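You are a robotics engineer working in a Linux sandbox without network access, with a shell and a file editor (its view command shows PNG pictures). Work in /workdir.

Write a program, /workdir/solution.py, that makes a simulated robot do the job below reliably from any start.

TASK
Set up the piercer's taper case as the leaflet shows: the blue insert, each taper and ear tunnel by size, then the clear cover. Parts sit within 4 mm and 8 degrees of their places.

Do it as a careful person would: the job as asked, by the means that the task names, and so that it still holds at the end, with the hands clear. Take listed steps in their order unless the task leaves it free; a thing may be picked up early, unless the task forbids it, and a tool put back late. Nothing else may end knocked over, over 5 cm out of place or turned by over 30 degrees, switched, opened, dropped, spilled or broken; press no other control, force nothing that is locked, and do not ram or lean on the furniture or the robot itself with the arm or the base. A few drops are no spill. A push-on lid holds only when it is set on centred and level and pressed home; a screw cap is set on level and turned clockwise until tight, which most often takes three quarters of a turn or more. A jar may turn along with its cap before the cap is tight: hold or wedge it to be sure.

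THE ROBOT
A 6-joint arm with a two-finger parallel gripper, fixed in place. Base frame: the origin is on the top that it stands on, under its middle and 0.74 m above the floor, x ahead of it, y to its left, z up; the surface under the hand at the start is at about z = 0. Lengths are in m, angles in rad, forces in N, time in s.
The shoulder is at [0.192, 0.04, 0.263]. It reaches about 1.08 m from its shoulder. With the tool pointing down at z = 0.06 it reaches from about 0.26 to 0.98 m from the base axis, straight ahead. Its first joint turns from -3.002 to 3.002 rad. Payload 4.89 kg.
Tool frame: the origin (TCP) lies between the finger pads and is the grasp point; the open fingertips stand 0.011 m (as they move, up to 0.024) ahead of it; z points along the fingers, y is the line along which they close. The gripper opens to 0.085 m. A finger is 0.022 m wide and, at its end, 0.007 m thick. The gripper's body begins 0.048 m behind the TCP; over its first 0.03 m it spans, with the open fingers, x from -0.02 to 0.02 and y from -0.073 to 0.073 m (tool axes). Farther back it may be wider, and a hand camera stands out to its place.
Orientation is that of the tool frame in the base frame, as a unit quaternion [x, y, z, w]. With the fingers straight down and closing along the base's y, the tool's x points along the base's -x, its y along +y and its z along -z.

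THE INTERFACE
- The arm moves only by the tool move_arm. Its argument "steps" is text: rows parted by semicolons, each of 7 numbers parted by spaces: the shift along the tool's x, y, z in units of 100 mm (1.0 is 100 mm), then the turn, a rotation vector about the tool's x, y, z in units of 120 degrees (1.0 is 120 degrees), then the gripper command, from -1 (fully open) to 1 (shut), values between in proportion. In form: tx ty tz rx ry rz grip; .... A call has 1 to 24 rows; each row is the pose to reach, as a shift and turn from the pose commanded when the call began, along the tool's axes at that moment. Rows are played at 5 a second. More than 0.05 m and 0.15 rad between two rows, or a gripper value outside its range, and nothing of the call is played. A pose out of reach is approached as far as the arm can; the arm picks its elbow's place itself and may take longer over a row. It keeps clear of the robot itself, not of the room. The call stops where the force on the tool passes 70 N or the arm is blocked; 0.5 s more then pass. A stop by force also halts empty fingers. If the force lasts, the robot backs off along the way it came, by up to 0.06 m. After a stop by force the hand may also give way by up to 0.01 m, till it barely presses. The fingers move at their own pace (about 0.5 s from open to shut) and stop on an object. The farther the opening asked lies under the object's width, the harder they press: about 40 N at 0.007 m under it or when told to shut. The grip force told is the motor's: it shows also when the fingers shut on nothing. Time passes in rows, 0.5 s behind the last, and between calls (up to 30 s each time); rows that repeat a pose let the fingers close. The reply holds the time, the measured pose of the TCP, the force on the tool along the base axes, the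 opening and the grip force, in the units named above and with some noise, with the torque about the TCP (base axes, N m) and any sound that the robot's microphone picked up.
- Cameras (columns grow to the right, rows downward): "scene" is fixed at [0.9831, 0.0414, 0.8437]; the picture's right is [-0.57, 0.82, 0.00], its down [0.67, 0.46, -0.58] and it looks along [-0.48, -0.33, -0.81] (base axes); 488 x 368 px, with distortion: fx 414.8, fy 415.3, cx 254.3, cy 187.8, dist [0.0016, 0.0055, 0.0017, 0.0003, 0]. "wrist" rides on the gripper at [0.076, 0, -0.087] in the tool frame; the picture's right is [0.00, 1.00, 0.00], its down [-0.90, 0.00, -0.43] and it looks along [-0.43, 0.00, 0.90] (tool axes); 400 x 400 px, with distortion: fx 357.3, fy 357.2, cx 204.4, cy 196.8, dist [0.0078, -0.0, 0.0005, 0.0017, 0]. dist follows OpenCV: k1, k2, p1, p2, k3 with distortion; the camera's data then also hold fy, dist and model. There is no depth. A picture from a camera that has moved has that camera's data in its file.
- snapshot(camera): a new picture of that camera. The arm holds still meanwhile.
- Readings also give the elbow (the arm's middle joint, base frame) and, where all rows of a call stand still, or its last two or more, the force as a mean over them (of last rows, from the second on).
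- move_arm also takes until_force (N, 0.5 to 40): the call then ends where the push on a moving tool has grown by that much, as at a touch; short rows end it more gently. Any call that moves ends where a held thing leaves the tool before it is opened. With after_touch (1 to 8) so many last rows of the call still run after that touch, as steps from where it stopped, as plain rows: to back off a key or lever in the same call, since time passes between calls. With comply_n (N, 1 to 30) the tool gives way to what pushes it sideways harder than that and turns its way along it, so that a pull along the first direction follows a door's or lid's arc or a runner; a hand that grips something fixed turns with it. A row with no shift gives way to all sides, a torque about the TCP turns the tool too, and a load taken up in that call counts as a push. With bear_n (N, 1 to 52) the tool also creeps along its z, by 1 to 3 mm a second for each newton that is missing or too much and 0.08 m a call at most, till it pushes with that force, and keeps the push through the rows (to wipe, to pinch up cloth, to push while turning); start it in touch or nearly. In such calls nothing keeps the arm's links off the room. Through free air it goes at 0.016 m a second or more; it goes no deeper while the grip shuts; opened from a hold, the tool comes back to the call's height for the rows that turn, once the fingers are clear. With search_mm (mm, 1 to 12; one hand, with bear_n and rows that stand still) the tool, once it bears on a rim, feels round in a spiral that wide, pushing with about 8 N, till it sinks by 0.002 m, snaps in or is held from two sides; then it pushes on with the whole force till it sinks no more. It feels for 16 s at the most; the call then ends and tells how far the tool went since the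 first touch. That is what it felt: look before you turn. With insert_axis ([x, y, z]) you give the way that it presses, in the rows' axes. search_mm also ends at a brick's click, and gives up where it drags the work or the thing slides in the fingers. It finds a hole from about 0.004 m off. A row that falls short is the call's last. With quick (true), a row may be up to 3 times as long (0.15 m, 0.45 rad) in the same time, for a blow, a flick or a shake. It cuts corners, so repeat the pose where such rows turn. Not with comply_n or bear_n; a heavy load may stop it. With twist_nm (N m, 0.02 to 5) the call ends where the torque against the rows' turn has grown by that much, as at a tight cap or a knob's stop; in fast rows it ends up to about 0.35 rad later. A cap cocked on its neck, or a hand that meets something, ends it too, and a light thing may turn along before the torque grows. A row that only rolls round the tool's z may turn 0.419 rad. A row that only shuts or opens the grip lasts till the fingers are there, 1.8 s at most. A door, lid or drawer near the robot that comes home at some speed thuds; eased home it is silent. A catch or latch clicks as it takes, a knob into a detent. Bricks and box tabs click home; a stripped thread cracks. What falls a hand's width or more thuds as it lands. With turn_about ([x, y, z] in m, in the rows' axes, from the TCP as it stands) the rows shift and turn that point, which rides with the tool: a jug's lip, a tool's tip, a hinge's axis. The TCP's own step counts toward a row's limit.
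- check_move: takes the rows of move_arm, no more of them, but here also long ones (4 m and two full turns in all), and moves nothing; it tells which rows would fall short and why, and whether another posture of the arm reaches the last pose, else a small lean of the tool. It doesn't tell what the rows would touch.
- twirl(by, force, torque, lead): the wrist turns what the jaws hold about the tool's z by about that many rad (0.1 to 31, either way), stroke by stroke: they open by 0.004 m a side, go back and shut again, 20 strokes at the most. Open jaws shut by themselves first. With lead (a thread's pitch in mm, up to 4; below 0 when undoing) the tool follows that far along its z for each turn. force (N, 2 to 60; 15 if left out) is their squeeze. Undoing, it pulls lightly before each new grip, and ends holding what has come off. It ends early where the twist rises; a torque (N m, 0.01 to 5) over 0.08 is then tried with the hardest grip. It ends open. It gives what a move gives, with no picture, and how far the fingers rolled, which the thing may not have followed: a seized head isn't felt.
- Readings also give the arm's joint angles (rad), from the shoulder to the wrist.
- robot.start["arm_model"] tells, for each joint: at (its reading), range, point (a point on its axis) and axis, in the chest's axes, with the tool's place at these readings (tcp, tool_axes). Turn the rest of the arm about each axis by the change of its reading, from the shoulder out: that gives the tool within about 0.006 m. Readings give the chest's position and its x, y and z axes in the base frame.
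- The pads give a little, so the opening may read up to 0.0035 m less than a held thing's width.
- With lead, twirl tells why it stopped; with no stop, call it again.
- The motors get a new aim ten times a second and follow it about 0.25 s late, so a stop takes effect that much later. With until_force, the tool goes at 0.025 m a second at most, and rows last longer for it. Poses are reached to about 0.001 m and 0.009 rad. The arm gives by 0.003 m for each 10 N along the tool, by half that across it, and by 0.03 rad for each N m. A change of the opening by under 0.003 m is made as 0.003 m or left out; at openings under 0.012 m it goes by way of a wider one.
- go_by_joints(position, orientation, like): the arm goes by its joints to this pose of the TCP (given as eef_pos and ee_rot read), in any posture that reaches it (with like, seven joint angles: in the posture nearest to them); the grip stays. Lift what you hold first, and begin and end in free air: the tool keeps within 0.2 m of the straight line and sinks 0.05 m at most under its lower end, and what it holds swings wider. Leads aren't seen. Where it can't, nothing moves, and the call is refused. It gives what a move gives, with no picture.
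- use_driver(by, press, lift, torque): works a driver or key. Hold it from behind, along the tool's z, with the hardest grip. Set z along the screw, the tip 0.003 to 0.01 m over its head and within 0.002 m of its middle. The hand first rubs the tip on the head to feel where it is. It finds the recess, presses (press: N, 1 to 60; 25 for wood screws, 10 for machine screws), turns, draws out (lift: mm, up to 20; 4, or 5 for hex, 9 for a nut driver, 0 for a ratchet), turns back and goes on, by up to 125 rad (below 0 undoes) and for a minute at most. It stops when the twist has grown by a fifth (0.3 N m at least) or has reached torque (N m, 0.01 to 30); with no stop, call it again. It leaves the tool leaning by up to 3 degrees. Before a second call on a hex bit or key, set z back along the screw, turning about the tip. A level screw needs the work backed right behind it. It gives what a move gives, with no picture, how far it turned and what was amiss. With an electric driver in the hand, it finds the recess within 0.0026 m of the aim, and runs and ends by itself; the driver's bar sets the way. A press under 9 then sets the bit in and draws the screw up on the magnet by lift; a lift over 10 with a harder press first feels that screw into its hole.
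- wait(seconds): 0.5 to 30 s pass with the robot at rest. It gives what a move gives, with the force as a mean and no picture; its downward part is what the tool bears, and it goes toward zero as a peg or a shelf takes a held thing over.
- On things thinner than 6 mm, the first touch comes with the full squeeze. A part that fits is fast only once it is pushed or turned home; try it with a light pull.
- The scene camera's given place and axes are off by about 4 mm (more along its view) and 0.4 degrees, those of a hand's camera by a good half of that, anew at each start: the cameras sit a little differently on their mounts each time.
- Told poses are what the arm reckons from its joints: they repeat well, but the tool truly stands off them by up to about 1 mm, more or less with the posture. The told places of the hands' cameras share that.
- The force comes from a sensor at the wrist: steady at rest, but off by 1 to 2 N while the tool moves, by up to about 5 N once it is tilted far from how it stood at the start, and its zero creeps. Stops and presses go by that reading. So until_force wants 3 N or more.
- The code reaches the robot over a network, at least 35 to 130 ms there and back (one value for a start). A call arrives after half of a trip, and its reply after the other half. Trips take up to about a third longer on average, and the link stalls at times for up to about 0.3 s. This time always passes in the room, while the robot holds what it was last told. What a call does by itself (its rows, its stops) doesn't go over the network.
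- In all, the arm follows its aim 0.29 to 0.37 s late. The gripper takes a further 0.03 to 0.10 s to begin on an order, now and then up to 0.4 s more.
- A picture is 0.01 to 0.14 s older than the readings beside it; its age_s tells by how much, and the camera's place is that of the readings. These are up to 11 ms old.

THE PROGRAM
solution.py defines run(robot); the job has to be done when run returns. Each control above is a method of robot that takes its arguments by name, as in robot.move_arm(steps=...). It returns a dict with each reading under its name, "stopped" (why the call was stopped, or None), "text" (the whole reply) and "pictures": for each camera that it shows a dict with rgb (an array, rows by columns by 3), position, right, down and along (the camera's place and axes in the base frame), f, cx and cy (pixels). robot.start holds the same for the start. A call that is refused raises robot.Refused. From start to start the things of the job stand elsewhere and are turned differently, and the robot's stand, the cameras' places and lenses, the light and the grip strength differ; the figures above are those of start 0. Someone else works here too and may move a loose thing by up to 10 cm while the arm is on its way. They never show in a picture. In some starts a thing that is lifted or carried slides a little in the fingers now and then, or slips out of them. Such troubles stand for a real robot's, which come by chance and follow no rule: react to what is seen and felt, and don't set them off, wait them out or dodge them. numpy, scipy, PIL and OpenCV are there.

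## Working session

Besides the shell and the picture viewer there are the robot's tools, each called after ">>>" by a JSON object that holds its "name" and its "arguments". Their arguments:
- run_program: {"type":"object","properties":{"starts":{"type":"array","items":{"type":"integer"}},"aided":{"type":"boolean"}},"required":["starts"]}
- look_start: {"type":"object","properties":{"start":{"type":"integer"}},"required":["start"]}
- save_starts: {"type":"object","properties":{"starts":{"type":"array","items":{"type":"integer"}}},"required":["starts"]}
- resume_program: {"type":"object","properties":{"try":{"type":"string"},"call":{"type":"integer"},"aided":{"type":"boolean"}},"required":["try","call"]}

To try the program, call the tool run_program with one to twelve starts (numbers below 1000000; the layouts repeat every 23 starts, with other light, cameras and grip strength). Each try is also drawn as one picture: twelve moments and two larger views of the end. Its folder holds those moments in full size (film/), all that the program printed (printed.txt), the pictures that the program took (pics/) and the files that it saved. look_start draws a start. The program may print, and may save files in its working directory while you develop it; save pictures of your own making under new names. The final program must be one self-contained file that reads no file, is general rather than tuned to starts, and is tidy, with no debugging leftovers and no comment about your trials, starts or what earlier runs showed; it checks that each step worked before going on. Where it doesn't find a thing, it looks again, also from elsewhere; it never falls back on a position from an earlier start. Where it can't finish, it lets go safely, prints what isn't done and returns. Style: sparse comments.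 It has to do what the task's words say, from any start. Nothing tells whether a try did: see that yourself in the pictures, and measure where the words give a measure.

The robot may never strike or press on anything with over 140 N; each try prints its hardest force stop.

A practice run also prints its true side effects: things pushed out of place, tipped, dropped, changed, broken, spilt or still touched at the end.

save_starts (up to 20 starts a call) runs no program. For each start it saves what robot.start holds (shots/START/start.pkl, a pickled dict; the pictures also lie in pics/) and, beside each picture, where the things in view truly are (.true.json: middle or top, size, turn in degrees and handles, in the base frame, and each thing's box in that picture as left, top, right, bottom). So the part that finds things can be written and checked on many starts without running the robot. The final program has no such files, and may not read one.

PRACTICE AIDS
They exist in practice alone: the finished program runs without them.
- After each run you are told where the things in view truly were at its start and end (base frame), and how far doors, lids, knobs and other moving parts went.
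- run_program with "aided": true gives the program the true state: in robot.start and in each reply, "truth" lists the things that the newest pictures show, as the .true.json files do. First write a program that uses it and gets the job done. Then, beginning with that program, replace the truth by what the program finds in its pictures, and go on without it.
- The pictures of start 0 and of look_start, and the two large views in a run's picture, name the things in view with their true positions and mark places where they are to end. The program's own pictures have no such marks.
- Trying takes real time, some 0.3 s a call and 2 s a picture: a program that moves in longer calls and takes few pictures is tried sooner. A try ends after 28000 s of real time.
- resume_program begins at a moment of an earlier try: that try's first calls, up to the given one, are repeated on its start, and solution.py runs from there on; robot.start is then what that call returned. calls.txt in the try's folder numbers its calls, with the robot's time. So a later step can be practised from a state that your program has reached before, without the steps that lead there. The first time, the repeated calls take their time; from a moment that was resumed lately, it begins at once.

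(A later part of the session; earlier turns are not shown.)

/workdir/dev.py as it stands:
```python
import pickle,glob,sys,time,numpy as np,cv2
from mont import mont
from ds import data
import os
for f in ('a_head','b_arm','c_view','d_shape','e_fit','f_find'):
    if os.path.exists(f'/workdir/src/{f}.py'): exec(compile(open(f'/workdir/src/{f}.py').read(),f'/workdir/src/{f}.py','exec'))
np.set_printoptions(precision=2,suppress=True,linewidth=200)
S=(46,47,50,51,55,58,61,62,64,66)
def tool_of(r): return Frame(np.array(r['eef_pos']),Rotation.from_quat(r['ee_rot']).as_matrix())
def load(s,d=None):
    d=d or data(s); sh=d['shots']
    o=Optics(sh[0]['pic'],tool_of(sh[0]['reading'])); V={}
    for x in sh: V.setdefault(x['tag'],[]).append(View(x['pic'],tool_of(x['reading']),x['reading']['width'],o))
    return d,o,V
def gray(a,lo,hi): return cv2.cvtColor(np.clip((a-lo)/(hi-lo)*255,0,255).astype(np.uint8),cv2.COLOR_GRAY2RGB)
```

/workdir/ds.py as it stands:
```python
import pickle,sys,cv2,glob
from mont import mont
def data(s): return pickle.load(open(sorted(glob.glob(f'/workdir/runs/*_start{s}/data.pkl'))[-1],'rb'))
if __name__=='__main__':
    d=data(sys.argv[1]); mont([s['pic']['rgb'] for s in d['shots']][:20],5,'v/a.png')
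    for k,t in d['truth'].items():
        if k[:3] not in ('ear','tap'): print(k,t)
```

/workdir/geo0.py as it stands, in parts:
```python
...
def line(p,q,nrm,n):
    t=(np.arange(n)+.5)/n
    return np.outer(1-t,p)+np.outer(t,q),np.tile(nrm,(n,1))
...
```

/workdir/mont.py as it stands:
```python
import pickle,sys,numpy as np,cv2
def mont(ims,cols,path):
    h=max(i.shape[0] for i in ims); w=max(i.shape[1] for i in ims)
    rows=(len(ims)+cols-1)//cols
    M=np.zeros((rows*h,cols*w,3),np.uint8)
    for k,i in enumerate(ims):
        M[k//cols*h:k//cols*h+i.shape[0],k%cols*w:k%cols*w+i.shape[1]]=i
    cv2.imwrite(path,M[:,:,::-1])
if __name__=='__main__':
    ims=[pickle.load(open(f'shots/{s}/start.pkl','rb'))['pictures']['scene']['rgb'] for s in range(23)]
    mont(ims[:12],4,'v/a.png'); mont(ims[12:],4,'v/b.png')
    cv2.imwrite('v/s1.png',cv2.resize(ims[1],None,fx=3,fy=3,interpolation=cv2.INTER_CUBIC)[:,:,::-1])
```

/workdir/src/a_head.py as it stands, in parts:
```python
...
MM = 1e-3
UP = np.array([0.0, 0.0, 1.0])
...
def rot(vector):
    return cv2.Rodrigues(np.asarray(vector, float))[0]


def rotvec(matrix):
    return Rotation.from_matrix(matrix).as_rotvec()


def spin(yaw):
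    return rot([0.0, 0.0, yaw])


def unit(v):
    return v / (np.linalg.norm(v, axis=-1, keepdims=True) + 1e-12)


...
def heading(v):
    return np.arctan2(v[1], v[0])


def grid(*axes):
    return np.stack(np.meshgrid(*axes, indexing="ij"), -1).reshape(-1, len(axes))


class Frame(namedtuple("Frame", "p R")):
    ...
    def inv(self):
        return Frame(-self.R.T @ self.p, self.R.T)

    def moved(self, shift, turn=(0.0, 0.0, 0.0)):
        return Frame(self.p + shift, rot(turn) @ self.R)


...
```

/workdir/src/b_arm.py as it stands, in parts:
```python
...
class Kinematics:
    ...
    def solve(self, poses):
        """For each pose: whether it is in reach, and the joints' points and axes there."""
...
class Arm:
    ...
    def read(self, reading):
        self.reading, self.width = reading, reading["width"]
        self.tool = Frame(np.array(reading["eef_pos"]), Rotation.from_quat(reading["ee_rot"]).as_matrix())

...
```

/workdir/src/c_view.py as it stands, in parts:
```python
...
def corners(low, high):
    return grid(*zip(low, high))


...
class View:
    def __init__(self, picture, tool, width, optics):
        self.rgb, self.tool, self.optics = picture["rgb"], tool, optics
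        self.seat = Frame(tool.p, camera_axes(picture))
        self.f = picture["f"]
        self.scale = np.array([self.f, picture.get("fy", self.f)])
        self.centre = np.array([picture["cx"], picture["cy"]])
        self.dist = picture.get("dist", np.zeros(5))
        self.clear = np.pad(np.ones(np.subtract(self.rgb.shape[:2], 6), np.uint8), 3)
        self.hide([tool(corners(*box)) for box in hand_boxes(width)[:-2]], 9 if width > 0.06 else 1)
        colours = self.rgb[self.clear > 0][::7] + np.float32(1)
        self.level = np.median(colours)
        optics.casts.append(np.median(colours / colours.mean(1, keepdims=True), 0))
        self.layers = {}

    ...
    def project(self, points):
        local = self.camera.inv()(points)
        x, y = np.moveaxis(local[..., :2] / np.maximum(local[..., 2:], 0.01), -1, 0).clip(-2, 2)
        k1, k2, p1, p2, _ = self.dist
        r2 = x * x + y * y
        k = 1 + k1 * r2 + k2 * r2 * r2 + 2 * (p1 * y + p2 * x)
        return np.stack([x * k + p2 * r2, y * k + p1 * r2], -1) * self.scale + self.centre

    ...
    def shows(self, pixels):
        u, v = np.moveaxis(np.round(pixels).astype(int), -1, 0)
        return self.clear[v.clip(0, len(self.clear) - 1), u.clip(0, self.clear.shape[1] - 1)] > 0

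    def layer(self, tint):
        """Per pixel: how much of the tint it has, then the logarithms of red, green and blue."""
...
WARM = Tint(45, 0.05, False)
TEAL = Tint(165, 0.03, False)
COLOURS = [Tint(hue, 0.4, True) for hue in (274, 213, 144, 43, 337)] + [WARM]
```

View /workdir/v/a.png

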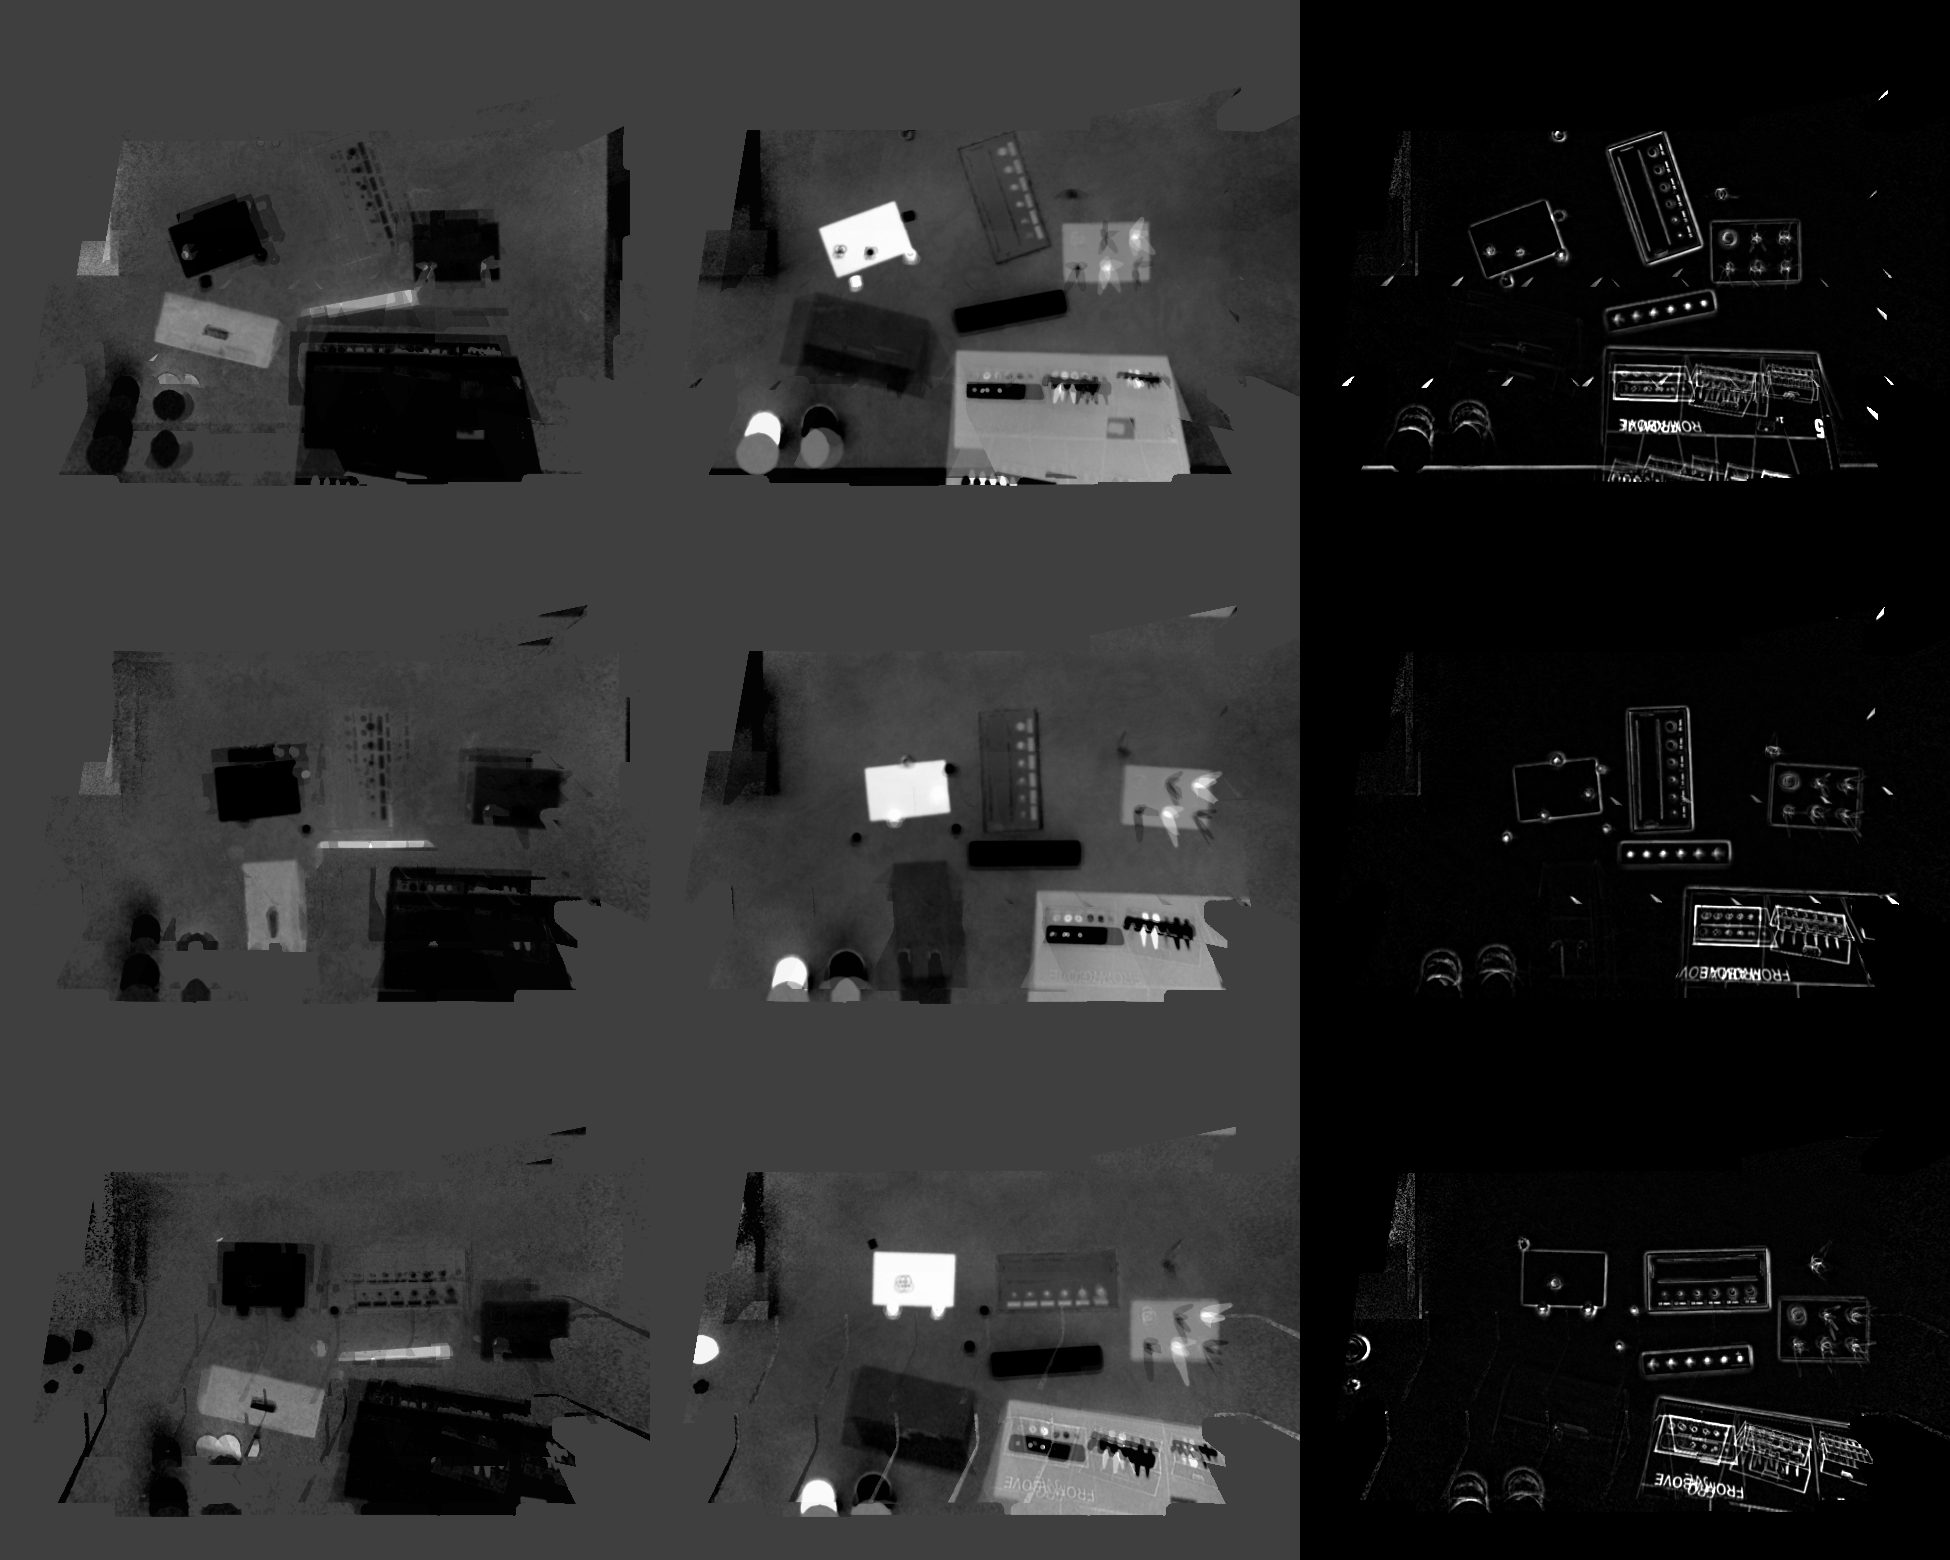

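```bash
cd /workdir && sed -i 's/9 if width > 0.06 else 1/22 if width > 0.08 else 1/' src/c_view.py && cat > src/d_shape.py <<'E'
# ---------------------------------------------------------------- the things

# Edges: the thing's tint ends, anything changes, it is darker inside, a thin dark line.
TINT, STEP, SHADE, LINE = range(4)
COLUMNS = np.array([-88, -56, -22, 13, 49, 86]) * MM
FLOOR, PEG_ROW, INSERT_ROW, BOARD_TOP = np.array([4, -24, 22, 6]) * MM


class Edges(namedtuple("Edges", "points tangents outward kinds")):
    def where(self, keep):
        return Edges(*(part[keep] for part in self))


def join(parts):
    return Edges(*map(np.concatenate, zip(*parts)))


def spokes(count):
    angles = (np.arange(count) + 0.5) * 2 * np.pi / count
    return np.c_[np.cos(angles), np.sin(angles), 0 * angles]


def circle(centre, radius, kind, rise=0.0, count=24):
    out = spokes(count)
    return Edges(centre + radius * out, np.cross(UP, out), out + rise * UP, np.full(count, kind))


def segment(a, b, outward, kind, pitch):
    count = max(2, int(np.linalg.norm(b - a) / pitch))
    points = a + np.outer((np.arange(count) + 0.5) / count, b - a)
    return Edges(points, np.tile(b - a, (count, 1)), np.tile(outward, (count, 1)), np.full(count, kind))


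def rectangle(centre, half, kind, pitch):
    ends = centre + np.array([[1, 1, 0], [-1, 1, 0], [-1, -1, 0], [1, -1, 0]]) * np.r_[half[:2], 0]
    return join([segment(a, b, np.cross(b - a, UP), kind, pitch) for a, b in zip(ends, np.roll(ends, -1, 0))])


def box_outline(low, high, eye, kind, pitch):
    """The edges of a box that part the faces turned to the eye from the others."""
    faces = [(axis, side, np.eye(3)[axis] * (2 * side - 1)) for axis in range(3) for side in (0, 1)]
    seen = [(eye - (low, high)[side]) @ normal > 0 for _, side, normal in faces]
    parts = []
    for (i, s, first), front in zip(faces, seen):
        for (j, t, second), also in zip(faces, seen):
            if front and not also and i != j:
                ends = np.array([low, high])
                ends[:, i], ends[:, j] = ends[s, i], ends[t, j]
                parts.append(segment(*ends, first + second, kind, pitch))
    return join(parts)


def box_skin(low, high, pitch):
    points = grid(*(np.linspace(a, b, int((b - a) / pitch) + 2) for a, b in zip(low, high)))
    return points[np.any((points == low) | (points == high), 1)]


class Block:
    """A shape that stands level. Sizes are in mm; its origin is the middle of its underside."""
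    round = False

    def __init__(self, size, tint):
        self.size, self.tint = np.array(size) * MM, tint
        self.high = self.size * [0.5, 0.5, 1]
        self.low = self.high - self.size
        self.hull = corners(self.low, self.high)
        self.skin = box_skin(self.low, self.high, 5 * MM)

    def edges(self, eye):
        return box_outline(self.low, self.high, eye, TINT, 6 * MM)


class Insert(Block):
    def __init__(self):
        super().__init__((214, 38, 15), COLOURS[1])

    def edges(self, eye):
        holes = [circle([x, 0, self.size[2]], (5.5 + i) * MM, SHADE) for i, x in enumerate(COLUMNS)]
        return join([box_outline(self.low, self.high, eye, TINT, 3 * MM), *holes])


class Case(Block):
    def __init__(self):
        super().__init__((242, 116, 14), WARM)

    def edges(self, eye):
        pegs = [circle([x, PEG_ROW, self.size[2]], (1.9 + i) * MM, TINT, count=12 + 4 * i)
                for i, x in enumerate(COLUMNS)]
        return join(pegs)


class Cover(Block):
    def __init__(self):
        super().__init__((233, 107, 100), TEAL)


class Round:
    """A turned shape, given by heights and radii in mm; its origin is the middle of its foot."""
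    round = True
    bore = 0.0

    def __init__(self, number, heights, radii):
        self.number, self.tint = number, COLOURS[number]
        self.steel = self.tint is WARM
        self.heights, self.radii = np.array(heights) * MM, np.array(radii) * MM
        self.length = self.heights[-1]
        levels = np.linspace(0, self.length, int(self.length / 0.004) + 1)
        self.hull = self.skin = np.concatenate([self.radius(z) * spokes(12) + z * UP for z in levels])

    def radius(self, z):
        return np.interp(z, self.heights, self.radii)

    def contour(self, eye, levels, kind):
        """The lines along which the side turns away from the eye."""
        r = self.radius(levels)
        slope = (self.radius(levels + 1e-4) - r) / 1e-4
        cosine = (r + slope * (eye[2] - levels)) / (np.hypot(*eye[:2]) + 1e-9)
        sides = []
        for angle in heading(eye) + np.outer([1, -1], np.arccos(cosine.clip(-1, 1))):
            out = np.c_[np.cos(angle), np.sin(angle), 0 * angle]
            side = Edges(r[:, None] * out + np.outer(levels, UP), slope[:, None] * out + UP, out, np.full(len(r), kind))
            sides.append(side.where(np.abs(cosine) < 0.95))
        return join(sides)

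    def visible(self, edges, eye):
        """Leaves out what the shape hides itself, and outline that lies in front of it."""
        probes = edges.points + 0.4 * MM * unit(edges.outward) * np.where(edges.kinds == SHADE, -1, 1)[:, None]
        steps = np.linspace(-1, 1, 60) ** 3 * 1.2 * self.length
        x, y, z = (probes[:, None] + steps[:, None] * unit(eye - probes)[:, None]).T
        r = np.hypot(x, y)
        solid = (z > 0) & (z < self.length) & (r < self.radius(z)) & (r > self.bore)
        return edges.where(~solid[steps > 0].any(0) & ~(solid.any(0) & (edges.kinds == TINT)))


class Taper(Round):
    def __init__(self, number):
        super().__init__(number, (0, 32, 70 + 2.8 * number), (5 + number, 5 + number, 2.3))
        self.width = (11.7 + 2 * number) * MM

    def edges(self, eye):
        side = STEP if self.steel else TINT
        levels = np.r_[13, 16, 24, 32.5:self.length / MM:5] * MM
        rings = [circle(z * MM * UP, self.width / 2 - 0.6 * MM, LINE, count=32) for z in (20, 28)]
        tip = circle(self.length * UP, self.radii[-1], side, 1, 8)
        return self.visible(join([self.contour(eye, levels, side), tip, *rings]), eye)


class Tunnel(Round):
    def __init__(self, number):
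        super().__init__(number, (0, 1.5, 4.5, 11.5, 14.5, 16), np.array([6.85, 6.85, 5, 5, 6.85, 6.85]) + number)
        self.width, self.bore = 2 * self.radii[0], (4.05 + number) * MM

    def edges(self, eye):
        side = STEP if self.steel else TINT
        parts = [self.contour(eye, np.array([0.7, 3, 5.5, 8, 10.5, 13, 15.3]) * MM, side)]
        for z, rise in ((0, -1), (self.length, 1)):
            parts += [circle(z * UP, self.width / 2, side, rise), circle(z * UP, self.bore, SHADE, -rise)]
        return self.visible(join(parts), eye)


E
cat > src/e_fit.py <<'E'
# ---------------------------------------------------------------- fitting a shape to pictures

Fit = namedtuple("Fit", "frame quality")


class Trace:
    """A shape's edges as one view should show them."""

    def __init__(self, shape, frame, view):
        camera = view.camera
        edges = shape.edges(frame.inv()(camera.p))
        self.view, self.image, self.kinds = view, view.layer(shape.tint), edges.kinds
        self.points = frame(edges.points)
        normals = unit(np.cross(edges.tangents @ frame.R.T, self.points - camera.p))
        self.normals = normals * np.sign(np.sum(normals * (edges.outward @ frame.R.T), 1, keepdims=True))
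        flat = self.normals @ camera.R[:, :2]
        self.across = unit(flat)
        self.pixel = (self.points - camera.p) @ camera.R[:, 2] * np.linalg.norm(flat, axis=1) / view.f
        self.pixels = view.project(self.points)
        self.shown = view.shows(self.pixels)

    def respond(self, pixels):
        """How plainly each edge shows at these pixels; 1 is plain."""
        span = np.where(self.kinds == LINE, np.maximum(1.8, 1.3 * MM / (np.abs(self.pixel) + 1e-6)), 1.2)
        inner, middle, outer = (cv2.remap(self.image, (pixels + (k * span)[:, None] * self.across).astype(np.float32),
                                          None, cv2.INTER_LINEAR) for k in (-1, 0, 1))
        inside, on, outside = (np.maximum(np.maximum(s[..., 1], s[..., 2]), s[..., 3]) for s in (inner, middle, outer))
        change = inner - outer
        return np.choose(self.kinds, [change[..., 0] / 0.6, np.linalg.norm(change[..., 1:], axis=-1) / 0.35,
                                      (outside - inside) / 0.2, (np.minimum(inside, outside) - on) / 0.15])

    def offsets(self, reach):
        """How far outward each edge really lies, and how sure that is."""
        steps = np.arange(-reach - 1, reach + 1.1, 0.33)[:, None]
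        response = self.respond(self.pixels + steps[..., None] * self.across)
        best = np.argmax(np.tanh(response / 2) * np.exp(-0.3 * (steps / reach) ** 2), 0)
        top = response[best, np.arange(len(best))]
        share = np.maximum(response - 0.7 * top, 0) * (np.abs(steps - steps[best, 0]) < 1.5)
        offset = (share * steps).sum(0) / (share.sum(0) + 1e-9)
        return offset, np.tanh(np.maximum(top, 0)) ** 2 * self.shown * (np.abs(offset) < reach)


def facing(views, shape, frame):
    return [view for view in views if view.shows(view.project(frame(shape.hull))).mean() > 0.2]


def slide(shape, frame, views, reach=0.0, step=1.5 * MM):
    """The best of all level shifts of a frame within reach."""
    steps = np.arange(-int(reach / step), int(reach / step) + 1) * step
    shifts = grid(steps, steps, [0.0])
    total, count = np.zeros(len(shifts)), 20.0
    for view in views:
        trace = Trace(shape, frame, view)
        pixels = view.project(trace.points + shifts[:, None])
        shown = view.shows(pixels)
        total, count = total + (np.tanh(trace.respond(pixels)) * shown).sum(1), count + shown.sum(1)
    best = np.argmax(total / count)
    return Fit(frame.moved(shifts[best]), (total / count)[best])


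def refine(shape, seed, views, spread, axes=np.eye(3), reaches=(4, 3, 2, 1.5, 1.5), mount_spread=None):
    """Pulls a frame onto the edges in the views. Spread is how far it is free to shift (mm) and to
    turn (degrees) about the axes; with mount_spread the camera's seat is corrected along with it."""
    freedom = np.r_[spread, np.zeros(6) if mount_spread is None else mount_spread]
    freedom = freedom * np.tile(np.repeat([MM, np.radians(1)], 3), 2)
    pivot = seed(shape.hull.mean(0))
    frame, change = seed, np.zeros(12)
    for reach in reaches if views else ():
        rows, misses, weights = [], [], []
        for view in views:
            trace, camera = Trace(shape, frame, view), view.camera
            offset, sure = trace.offsets(reach)
            n, points = trace.normals, trace.points
            rows.append(np.c_[n @ axes, np.cross(points - pivot, n) @ axes, -n @ camera.R,
                              -np.cross(points - camera.p, n) @ camera.R] * freedom / trace.pixel[:, None])
            misses.append(offset)
            weights.append(sure)
        J, miss, sure = map(np.concatenate, (rows, misses, weights))
        step, weight = np.zeros(12), sure
        for _ in range(4):
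            step = np.linalg.solve(J.T * weight @ J + np.eye(12), J.T * weight @ miss - change)
            weight = sure / (1 + ((miss - J @ step) / (0.3 * reach)) ** 2)
        change += step
        shift, turn, _, _ = (change * freedom).reshape(4, 3)
        turn = rot(axes @ turn)
        frame = Frame(pivot + axes @ shift + turn @ (seed.p - pivot), turn @ seed.R)
        if mount_spread is not None:
            _, _, shift, turn = (step * freedom).reshape(4, 3)
            views[0].optics.mount = views[0].optics.mount @ Frame(shift, rot(turn))
    return slide(shape, frame, views)


E
cat >> dev.py <<'E'
def level(x,y,z,yaw): return Frame(np.array([x,y,z],float),spin(yaw))
def tframe(t,shape):
    c=np.array(t['centre']); yaw=np.radians(t['yaw'])
    if not shape.round: return level(c[0],c[1],max(0,c[2]-t['size'][2]/2) if c[2]-t['size'][2]/2>.002 else 0,yaw)
    R=spin(yaw)@rot([0,np.radians(t['tilt']),0]); return Frame(c-R[:,2]*shape.length/2,R)
def overlay(view,items,centre=None,half=None,out=400):
    if centre is None: c=np.array([199.5,199.5]); half=200
    else: c=view.project(centre)
    k=out/(2*half); M=np.array([[k,0,out/2-k*c[0]],[0,k,out/2-k*c[1]]])
    im=cv2.warpAffine(view.rgb,M,(out,out),flags=cv2.INTER_CUBIC)
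    for shape,frame in items:
        tr=Trace(shape,frame,view)
        for p,kd,sh in zip(tr.pixels,tr.kinds,tr.shown):
            q=M@np.r_[p,1]
            if sh: cv2.circle(im,tuple(int(v*16) for v in q),18,[(255,255,0),(0,255,0),(255,0,0),(0,255,255)][kd],-1,cv2.LINE_AA,4)
    return im
def ortho(view,frame,z,w,h,res):
    u=(np.arange(int(w/res))+.5)*res-w/2; v=h/2-(np.arange(int(h/res))+.5)*res
    U,Vv=np.meshgrid(u,v); uv=view.project(frame(np.stack([U,Vv,0*U+z],-1)))
    return cv2.remap(view.rgb/(view.optics.cast*view.level).astype(np.float32),uv.astype(np.float32),None,cv2.INTER_CUBIC),view.shows(uv)
def calibrated(s):
    d,o,V=load(s); C=Case(); f=tframe(d['truth']['taper case'],C); v=V['taper case']
    f=slide(C,f,v,.004,.001).frame
    for r in ((6,5,4,3),(2,2,1.5,1.5)): f,q=refine(C,f,v,(5,5,0,0,0,2),reaches=r,mount_spread=(3,3,3,.3,.3,.3))
    return d,o,V,f,q
E
cat > t1.py <<'E'
from dev import *
acc={z:[0,0] for z in (4,7.5,14)}
for s in S:
    t=time.time(); d,o,V,f,q=calibrated(s); tr=d['truth']['taper case']
    v=V['taper case']
    print(s,round(q,2),(f.p-tr['centre'])[:2]*1e3,np.degrees(heading(f.R[:,0]))-tr['yaw'],(v[0].tool.inv()@v[0].camera).p*1e3,rotvec(o.mount.R)*1e3,time.time()-t)
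    print('   ',np.array([(refine(Case(),f,[w],(2,2,0,0,0,0)).frame.p-f.p)[:2]*1e3 for w in v]).ravel())
    for z in acc:
        for w in v:
            im,m=ortho(w,f,z*MM,.26,.13,.0002); acc[z][0]+=im*m[...,None]; acc[z][1]+=m[...,None]*1.
ims=[]
for z in acc:
    im=np.clip(acc[z][0]/(acc[z][1]+1e-6)*170,0,255).astype(np.uint8); ims.append(im)
np.save('caseavg.npy',np.array(ims))
mont(ims,1,'v/a.png')
E
python3 t1.py
```

```text
46 0.59 [-0.85  0.79] 0.4196850188724852 [ 78.3    1.24 -87.41] [-4.81  1.41  0.42] 0.2933783531188965
    [-0.14  0.29  0.16 -0.05  0.04 -0.   -0.2   0.01  0.07 -0.06]
47 0.48 [0.33 0.47] 0.48066813688592447 [ 74.81  -0.38 -87.52] [-2.97  2.83  1.49] 0.2894279956817627
    [-0.02  0.22  0.11 -0.02 -0.   -0.11 -0.29  0.09  0.01 -0.07]
50 0.63 [ 0.63 -0.94] -0.49607607277691557 [ 75.83   0.69 -89.15] [-2.81  4.21  0.89] 0.22602057456970215
    [-0.15  0.24  0.07 -0.14 -0.11  0.07  0.18 -0.05 -0.05 -0.04]
51 0.65 [-0.4  -1.07] 0.4467191742620571 [ 75.2    1.91 -85.67] [-4.07  0.22 -0.28] 0.28113722801208496
    [ 0.11  0.11  0.07 -0.08 -0.01  0.08 -0.14  0.08  0.03 -0.05]
55 0.49 [-0.04 -0.96] -0.11267286892675088 [ 80.01   0.53 -91.73] [-3.19  4.09  2.04] 0.226240873336792
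    [-0.2   0.59  0.23 -0.08 -0.15 -0.18 -0.37  0.35 -0.16 -0.34]
58 0.37 [ 0.52 -0.15] 0.47126032211082247 [ 71.9    1.19 -92.23] [17.91 -9.18 -4.4 ] 0.24283623695373535
    [-0.09 -0.15 -0.04  0.05  0.19  0.44  1.13 -1.05  0.21 -0.18]
61 0.56 [ 0.62 -0.24] 0.08878674855054669 [ 73.13  -1.02 -86.45] [-5.61  0.37  1.12] 0.25664448738098145
    [-0.49  0.22  0.1  -0.03 -0.11  0.11  0.25 -0.2  -0.47  0.01]
62 0.55 [-0.11  2.03] 0.6164887789001341 [ 75.95  -2.06 -99.05] [5.14 1.53 1.3 ] 0.23943042755126953
    [-0.08 -0.23 -0.2   0.27 -0.65  0.15  0.29  0.32 -0.02 -0.01]
64 0.43 [1.13 0.23] 0.12246154090952177 [ 76.94  -5.18 -86.64] [-3.18  2.53  2.09] 0.26104283332824707
    [ 0.13 -0.15 -0.1   0.03  0.12 -0.74 -0.15  0.38  0.05 -0.03]
66 0.67 [0.1 0. ] 0.16689881613267232 [ 75.28  -1.84 -90.95] [-2.98  4.27  2.89] 0.23244142532348633
    [ 0.08  0.1  -0.07 -0.    0.13  0.   -0.13  0.02 -0.06 -0.04]
```

View /workdir/v/a.png

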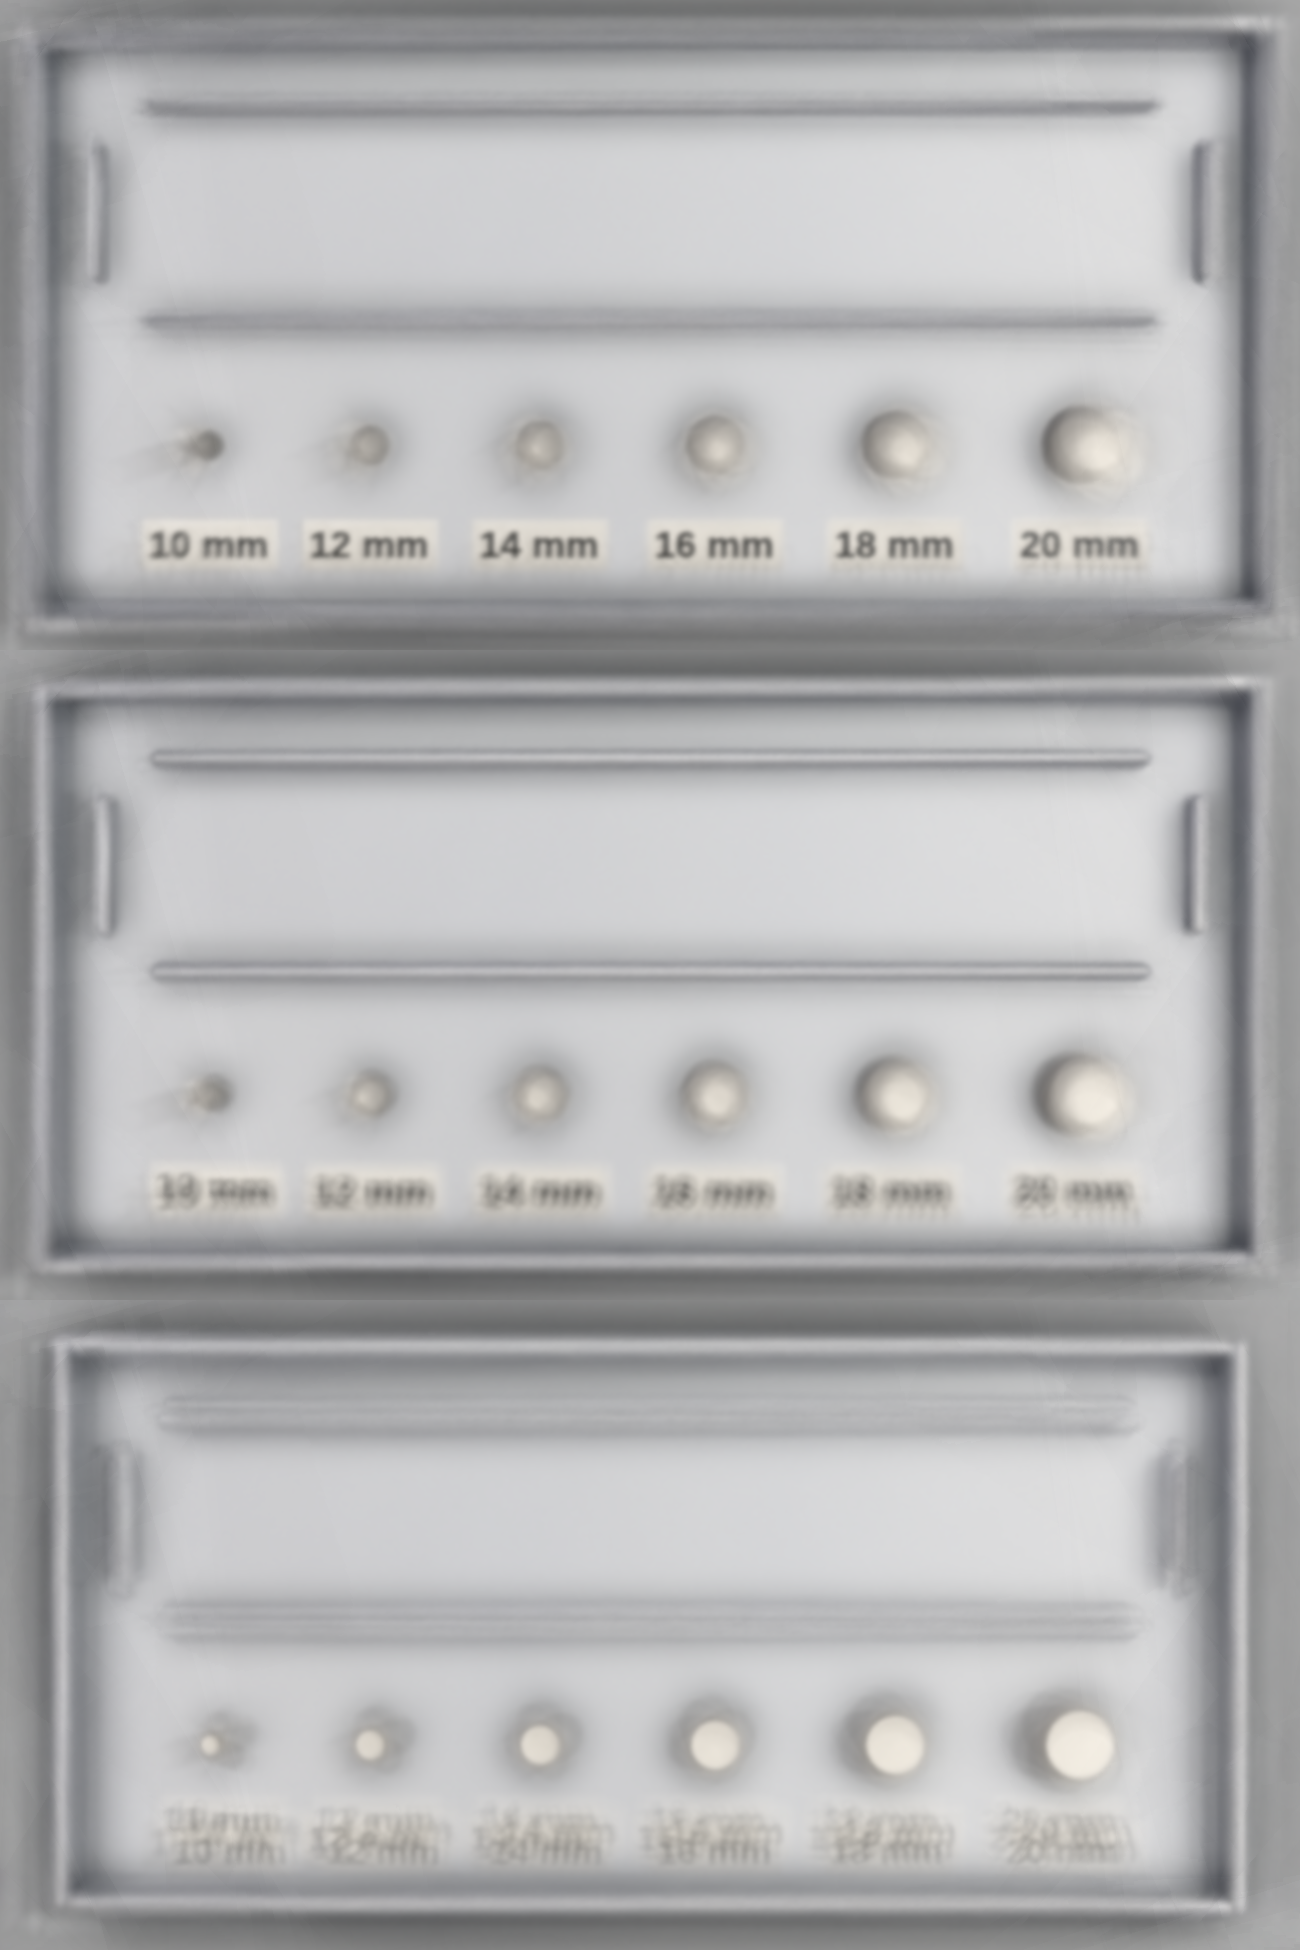

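```bash
cd /workdir && python3 - <<'E'
import re
s=open('src/d_shape.py').read()
s=s.replace("""it is darker inside, a thin dark line.
TINT, STEP, SHADE, LINE = range(4)""","""it is darker inside, a dark line, a bright line.
TINT, STEP, SHADE, LINE, GLEAM = range(5)""")
a=s.index("class Case(Block)"); b=s.index("class Cover")
s=s[:a]+'''class Case(Block):
    def __init__(self):
        super().__init__((242, 116, 14), WARM)
        ribs = rectangle([0, INSERT_ROW, 7.5 * MM], np.array([109.5, 21.5]) * MM, GLEAM, 5 * MM)
        parts = [ribs.where(np.any(np.abs(ribs.points[:, :2] - [0, INSERT_ROW]) < [0.098, 0.013], 1)),
                 rectangle(13.5 * MM * UP, np.array([119.6, 56.6]) * MM, GLEAM, 7 * MM)]
        for i, x in enumerate(COLUMNS):
            label = np.array([x, -44 * MM, FLOOR])
            parts += [circle([x, PEG_ROW, self.size[2]], (1.9 + i) * MM, TINT, count=8 + 3 * i),
                      rectangle(label + np.array([5.2, -0.5, 0]) * MM, np.array([6.5, 2.1]) * MM, SHADE, 1.2 * MM),
                      rectangle(label + np.array([-7.6, 0.1, 0]) * MM, np.array([3.9, 2.7]) * MM, SHADE, 1.5 * MM)]
        self.marks = join(parts)

    def edges(self, eye):
        return self.marks


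'''+s[b:]
open('src/d_shape.py','w').write(s)
s=open('src/e_fit.py').read()
s=s.replace("np.where(self.kinds == LINE, np.maximum(1.8, 1.3 * MM","np.where(self.kinds >= LINE, np.maximum(1.8, 1.5 * MM")
s=s.replace("(np.minimum(inside, outside) - on) / 0.15])","(np.minimum(inside, outside) - on) / 0.15,\n                                      (on - np.maximum(inside, outside)) / 0.15])")
open('src/e_fit.py','w').write(s)
s=open('dev.py').read()
s=s.replace("(0,255,255)]","(0,255,255),(255,0,255)]")
open('dev.py','w').write(s)
E
cat > t1.py <<'E'
from dev import *
acc={z:[0,0] for z in (4,)}
C=Case(); O=[];W=[];PX=[]
for s in S:
    t=time.time(); d,o,V,f,q=calibrated(s); tr=d['truth']['taper case']
    v=V['taper case']
    print(s,round(q,2),(f.p-tr['centre'])[:2]*1e3,(v[0].tool.inv()@v[0].camera).p*1e3,rotvec(o.mount.R)*1e3,'|',np.array([(refine(C,f,[w],(2,2,0,0,0,0)).frame.p-f.p)[:2]*1e3 for w in v]).ravel())
    for w in v:
        T=Trace(C,f,w); a,b=T.offsets(2); O.append(a*T.pixel*1e3); W.append(b)
    for z in acc:
        for w in v:
            im,m=ortho(w,f@level(0,-.044,0,0),z*MM,.21,.016,.00011); acc[z][0]+=im*m[...,None]; acc[z][1]+=m[...,None]*1.
O=np.array(O);W=np.array(W); m=C.marks
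grp={}
for i,(p,n,k) in enumerate(zip(m.points,unit(m.outward),m.kinds)):
    key=(int(k),round(p[2]*1e3),tuple(np.round(n[:2]).astype(int).tolist()) if k!=TINT else int(np.argmin(abs(COLUMNS-p[0]))), bool(k==SHADE and (p[0]-COLUMNS[np.argmin(abs(COLUMNS-p[0]))]>-.0025)))
    grp.setdefault(key,[]).append(i)
for k,i in sorted(grp.items(),key=str):
    w=W[:,i].sum(1); pv=(O[:,i]*W[:,i]).sum(1)/(w+1e-9); mu=(pv*w).sum()/w.sum()
    print(k,len(i),'mean %.2f sd %.2f w %.2f'%(mu,np.sqrt(((pv-mu)**2*w).sum()/w.sum()),W[:,i].mean()))
mont([np.clip(acc[4][0]/(acc[4][1]+1e-6)*170,0,255).astype(np.uint8)],1,'v/a.png')
E
python3 t1.py
```

```text
46 0.66 [-0.77  1.06] [ 78.18   1.28 -87.96] [-3.29  0.69 -0.13] | [-0.01  0.04  0.04 -0.03 -0.01  0.02 -0.09 -0.14  0.07  0.08]
47 0.53 [0.23 0.37] [ 73.88   0.24 -87.54] [-0.87  0.31 -0.22] | [ 0.    0.14  0.07 -0.14  0.05 -0.18 -0.13  0.01 -0.03  0.2 ]
50 0.57 [ 0.71 -0.94] [ 75.8    0.46 -90.27] [-1.86  5.88 -1.52] | [ 0.11 -0.15 -0.05 -0.29 -0.09  0.15  0.04  0.23 -0.01  0.33]
51 0.7 [-0.5  -1.04] [ 75.54   2.69 -85.92] [-5.2  -2.57 -2.12] | [-0.02  0.05  0.07 -0.02  0.04 -0.09 -0.09  0.01 -0.06  0.09]
55 0.52 [-0.2  -0.94] [ 79.39   1.56 -93.18] [-0.07 -0.01  0.59] | [-0.04 -0.04 -0.01 -0.15 -0.13  0.1   0.19  0.24  0.03  0.  ]
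58 0.59 [ 0.23 -0.02] [ 76.91  -1.87 -88.34] [-7.02 -0.27  0.01] | [ 0.02 -0.16 -0.12 -0.17  0.11  0.47  0.08 -0.04 -0.01  0.08]
61 0.13 [-3.41  3.76] [ 73.32   2.67 -88.91] [6.64 4.21 2.11] | [-0.68 -0.06 -0.04  2.26 -0.02  0.    0.02 -0.47  0.08 -0.96]
62 0.29 [-5.07  6.02] [ 72.65  -0.36 -88.44] [-2.35  7.92  7.52] | [ 0.52  0.68 -0.23  0.84  0.85  1.88 -0.19  0.08 -0.02 -0.25]
64 0.52 [0.31 0.21] [ 76.09  -4.5  -88.38] [0.98 0.26 0.59] | [ 0.05  0.03  0.15  0.02  0.07 -0.08 -0.1   0.05 -0.06 -0.04]
66 0.69 [-0.36  0.26] [ 75.2   -1.27 -92.  ] [-1.27  2.3  -0.5 ] | [ 0.21 -0.03 -0.06 -0.15  0.05 -0.01 -0.    0.06 -0.12  0.11]
(0, 14, 0, False) 8 mean 0.28 sd 0.23 w 0.32
(0, 14, 1, False) 11 mean 0.41 sd 0.22 w 0.43
(0, 14, 2, False) 14 mean 0.44 sd 0.19 w 0.43
(0, 14, 3, False) 17 mean 0.41 sd 0.18 w 0.40
(0, 14, 4, False) 20 mean 0.46 sd 0.20 w 0.38
(0, 14, 5, False) 23 mean 0.44 sd 0.20 w 0.31
(2, 4, (-1, 0), False) 18 mean -0.43 sd 0.19 w 0.73
(2, 4, (-1, 0), True) 18 mean -0.02 sd 0.18 w 0.78
(2, 4, (0, -1), False) 30 mean -0.06 sd 0.14 w 0.74
(2, 4, (0, -1), True) 60 mean -0.26 sd 0.15 w 0.65
(2, 4, (0, 1), False) 30 mean -0.26 sd 0.13 w 0.67
(2, 4, (0, 1), True) 60 mean -0.16 sd 0.10 w 0.81
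(2, 4, (1, 0), False) 18 mean -0.36 sd 0.13 w 0.74
(2, 4, (1, 0), True) 18 mean -0.09 sd 0.15 w 0.76
(4, 14, (-1, 0), False) 16 mean -0.70 sd 0.31 w 0.25
(4, 14, (0, -1), False) 34 mean -0.57 sd 0.44 w 0.53
(4, 14, (0, 1), False) 34 mean -0.19 sd 0.48 w 0.67
(4, 14, (1, 0), False) 16 mean -0.49 sd 0.38 w 0.37
(4, 8, (-1, 0), False) 4 mean 0.18 sd 0.43 w 0.50
(4, 8, (0, -1), False) 39 mean -0.27 sd 0.18 w 0.22
(4, 8, (0, 1), False) 39 mean 0.02 sd 0.22 w 0.29
(4, 8, (1, 0), False) 4 mean 0.59 sd 0.56 w 0.41
```

```bash
cd /workdir && cat >> src/e_fit.py <<'E'
def calibrate(shape, frame, views):
    """Finds the camera's seat from views of one thing with the wrist rolled differently."""
    optics = views[0].optics
    shifts = [(slide(shape, frame, [view], 9 * MM, 0.75 * MM).frame.p - frame.p)[:2] for view in views]
    rows = [np.c_[np.eye(2), -view.tool.R[:2, :2]] for view in views]
    both = np.linalg.lstsq(np.concatenate(rows), np.concatenate(shifts), rcond=None)[0]
    optics.mount = optics.mount.moved(views[0].seat.R.T @ views[0].tool.R[:, :2] @ both[2:])
    fit = Fit(frame.moved(np.r_[both[:2], 0]), 0.0)
    for reaches in ((4, 3, 3, 2), (2, 1.5, 1.5)):
        fit = refine(shape, fit.frame, views, (3, 3, 0, 0, 0, 1), reaches=reaches, mount_spread=[2] * 3 + [0.2] * 3)
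    return fit


E
python3 - <<'E'
s=open('/workdir/dev.py').read()
a=s.index("    f=slide(C,f,v,.004"); 
s=s[:a]+"    f=refine(C,slide(C,f,v[:1],.008,.001).frame,v[:1],(3,3,0,0,0,2)).frame\n    f,q=calibrate(C,f,v)\n    return d,o,V,f,q\n"
open('/workdir/dev.py','w').write(s)
s=open('/workdir/src/d_shape.py').read()
s=s.replace("(1.9 + i) * MM, TINT, count","(1.9 + i) * MM, STEP, count")
open('/workdir/src/d_shape.py','w').write(s)
E
cat > t1.py <<'E'
from dev import *
C=Case(); O=[];W=[];SL=[]
for s in S:
    t=time.time(); d,o,V,f,q=calibrated(s); tr=d['truth']['taper case']
    v=V['taper case']
    print(s,round(q,2),(f.p-tr['centre'])[:2]*1e3,(v[0].tool.inv()@v[0].camera).p*1e3,rotvec(o.mount.R)*1e3,'|',np.array([(refine(C,f,[w],(2,2,0,0,0,0)).frame.p-f.p)[:2]*1e3 for w in v]).ravel())
    for w in v:
        T=Trace(C,f,w); a,b=T.offsets(2); h=np.linalg.norm(T.normals[:,:2],axis=1); O.append(a*T.pixel*1e3/h); W.append(b); SL.append(T.normals[:,2]/h)
O=np.array(O);W=np.array(W);SL=np.array(SL); m=C.marks
grp={}
for i,(p,n,k) in enumerate(zip(m.points,unit(m.outward),m.kinds)):
    key=(int(k),round(p[2]*1e3),tuple(np.round(n[:2]).astype(int).tolist()) if k>STEP else int(np.argmin(abs(COLUMNS-p[0]))), bool(k==SHADE and (p[0]-COLUMNS[np.argmin(abs(COLUMNS-p[0]))]>-.0025)))
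    grp.setdefault(key,[]).append(i)
for k,i in sorted(grp.items(),key=str):
    w=np.sqrt(W[:,i]).ravel(); A=np.c_[w,w*SL[:,i].ravel()]; x=np.linalg.lstsq(A,w*O[:,i].ravel(),rcond=None)[0]
    w=W[:,i].sum(1); pv=((O[:,i]-x[0]-x[1]*SL[:,i])*W[:,i]).sum(1)/(w+1e-9)
    print(k,len(i),'out %.2f dz %.2f sd %.2f w %.2f'%(*x,np.sqrt((pv**2*w).sum()/w.sum()),W[:,i].mean()))
E
python3 t1.py
```

```text
46 0.68 [-0.86  1.06] [ 77.98   1.55 -87.95] [-2.66 -0.38 -0.23] | [ 0.05  0.03  0.05 -0.03 -0.07 -0.   -0.07 -0.12  0.08  0.12]
47 0.56 [0.17 0.45] [ 73.6    0.14 -87.65] [ 0.05  0.71 -0.2 ] | [-0.02  0.11  0.04  0.03  0.09 -0.19 -0.08 -0.14 -0.01  0.17]
50 0.58 [ 0.68 -0.81] [ 75.63   0.64 -90.46] [-1.1   4.74  1.23] | [ 0.1  -0.17 -0.06 -0.2  -0.09  0.12  0.04  0.13 -0.02  0.3 ]
51 0.71 [-0.58 -0.96] [ 75.3    2.82 -86.06] [-4.24 -3.13 -1.95] | [-0.02  0.03  0.08 -0.01  0.01 -0.11 -0.05 -0.05 -0.06  0.11]
55 0.56 [-0.18 -0.87] [ 79.07   1.33 -93.43] [1.21 0.86 0.64] | [-0.05 -0.01  0.06 -0.07 -0.13  0.04  0.08  0.04  0.02  0.01]
58 0.66 [ 0.24 -0.  ] [ 76.28  -2.24 -88.58] [-4.46  1.08  0.56] | [ 0.02 -0.12 -0.08 -0.07  0.06  0.21  0.07 -0.15 -0.03  0.08]
61 0.5 [ 0.39 -0.05] [ 72.78  -0.7  -87.89] [-2.96 -0.08  0.54] | [-0.09 -0.09  0.09  0.12 -0.17  0.07  0.19 -0.22  0.04  0.11]
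62 0.63 [-0.23  1.69] [ 77.05  -2.97 -89.22] [2.77 5.24 3.14] | [ 0.13 -0.15 -0.09  0.04  0.03  0.02  0.04  0.14 -0.08 -0.04]
64 -0.01 [ 1.04 -2.79] [ 76.12  -0.1  -88.03] [-0.44 -4.54 -2.39] | [-0.01  0.01  2.28  3.68 -3.06 -0.99 -1.25  2.33  0.14  2.07]
66 0.31 [-9.93 -2.81] [ 77.39  -3.43 -89.51] [-3.84  8.79  4.52] | [ 0.14  0.01 -0.14  0.66  0.04  0.05  0.3  -1.85 -0.16 -0.17]
(1, 14, 0, False) 8 out 0.11 dz 0.00 sd 0.22 w 0.45
(1, 14, 1, False) 11 out 0.14 dz -0.17 sd 0.19 w 0.56
(1, 14, 2, False) 14 out 0.13 dz -0.19 sd 0.22 w 0.54
(1, 14, 3, False) 17 out 0.12 dz -0.11 sd 0.17 w 0.52
(1, 14, 4, False) 20 out 0.11 dz 0.11 sd 0.19 w 0.52
(1, 14, 5, False) 23 out 0.05 dz 0.16 sd 0.18 w 0.49
(2, 4, (-1, 0), False) 18 out -0.45 dz 0.56 sd 0.12 w 0.70
(2, 4, (-1, 0), True) 18 out 0.01 dz 0.62 sd 0.15 w 0.71
(2, 4, (0, -1), False) 30 out -0.10 dz 0.28 sd 0.09 w 0.74
(2, 4, (0, -1), True) 60 out -0.24 dz 0.06 sd 0.13 w 0.64
(2, 4, (0, 1), False) 30 out -0.20 dz 0.37 sd 0.15 w 0.68
(2, 4, (0, 1), True) 60 out -0.15 dz 0.15 sd 0.19 w 0.80
(2, 4, (1, 0), False) 18 out -0.41 dz 0.64 sd 0.16 w 0.71
(2, 4, (1, 0), True) 18 out -0.18 dz 0.65 sd 0.14 w 0.70
(4, 14, (-1, 0), False) 16 out 0.24 dz -1.77 sd 0.41 w 0.23
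(4, 14, (0, -1), False) 34 out -0.12 dz -1.75 sd 0.20 w 0.48
(4, 14, (0, 1), False) 34 out 0.20 dz -1.49 sd 0.43 w 0.60
(4, 14, (1, 0), False) 16 out -0.04 dz -0.68 sd 0.36 w 0.36
(4, 8, (-1, 0), False) 4 out -0.27 dz 0.84 sd 0.53 w 0.48
(4, 8, (0, -1), False) 39 out -0.26 dz 0.03 sd 0.17 w 0.20
(4, 8, (0, 1), False) 39 out -0.06 dz 0.24 sd 0.20 w 0.24
(4, 8, (1, 0), False) 4 out -0.08 dz 1.34 sd 0.64 w 0.36
```

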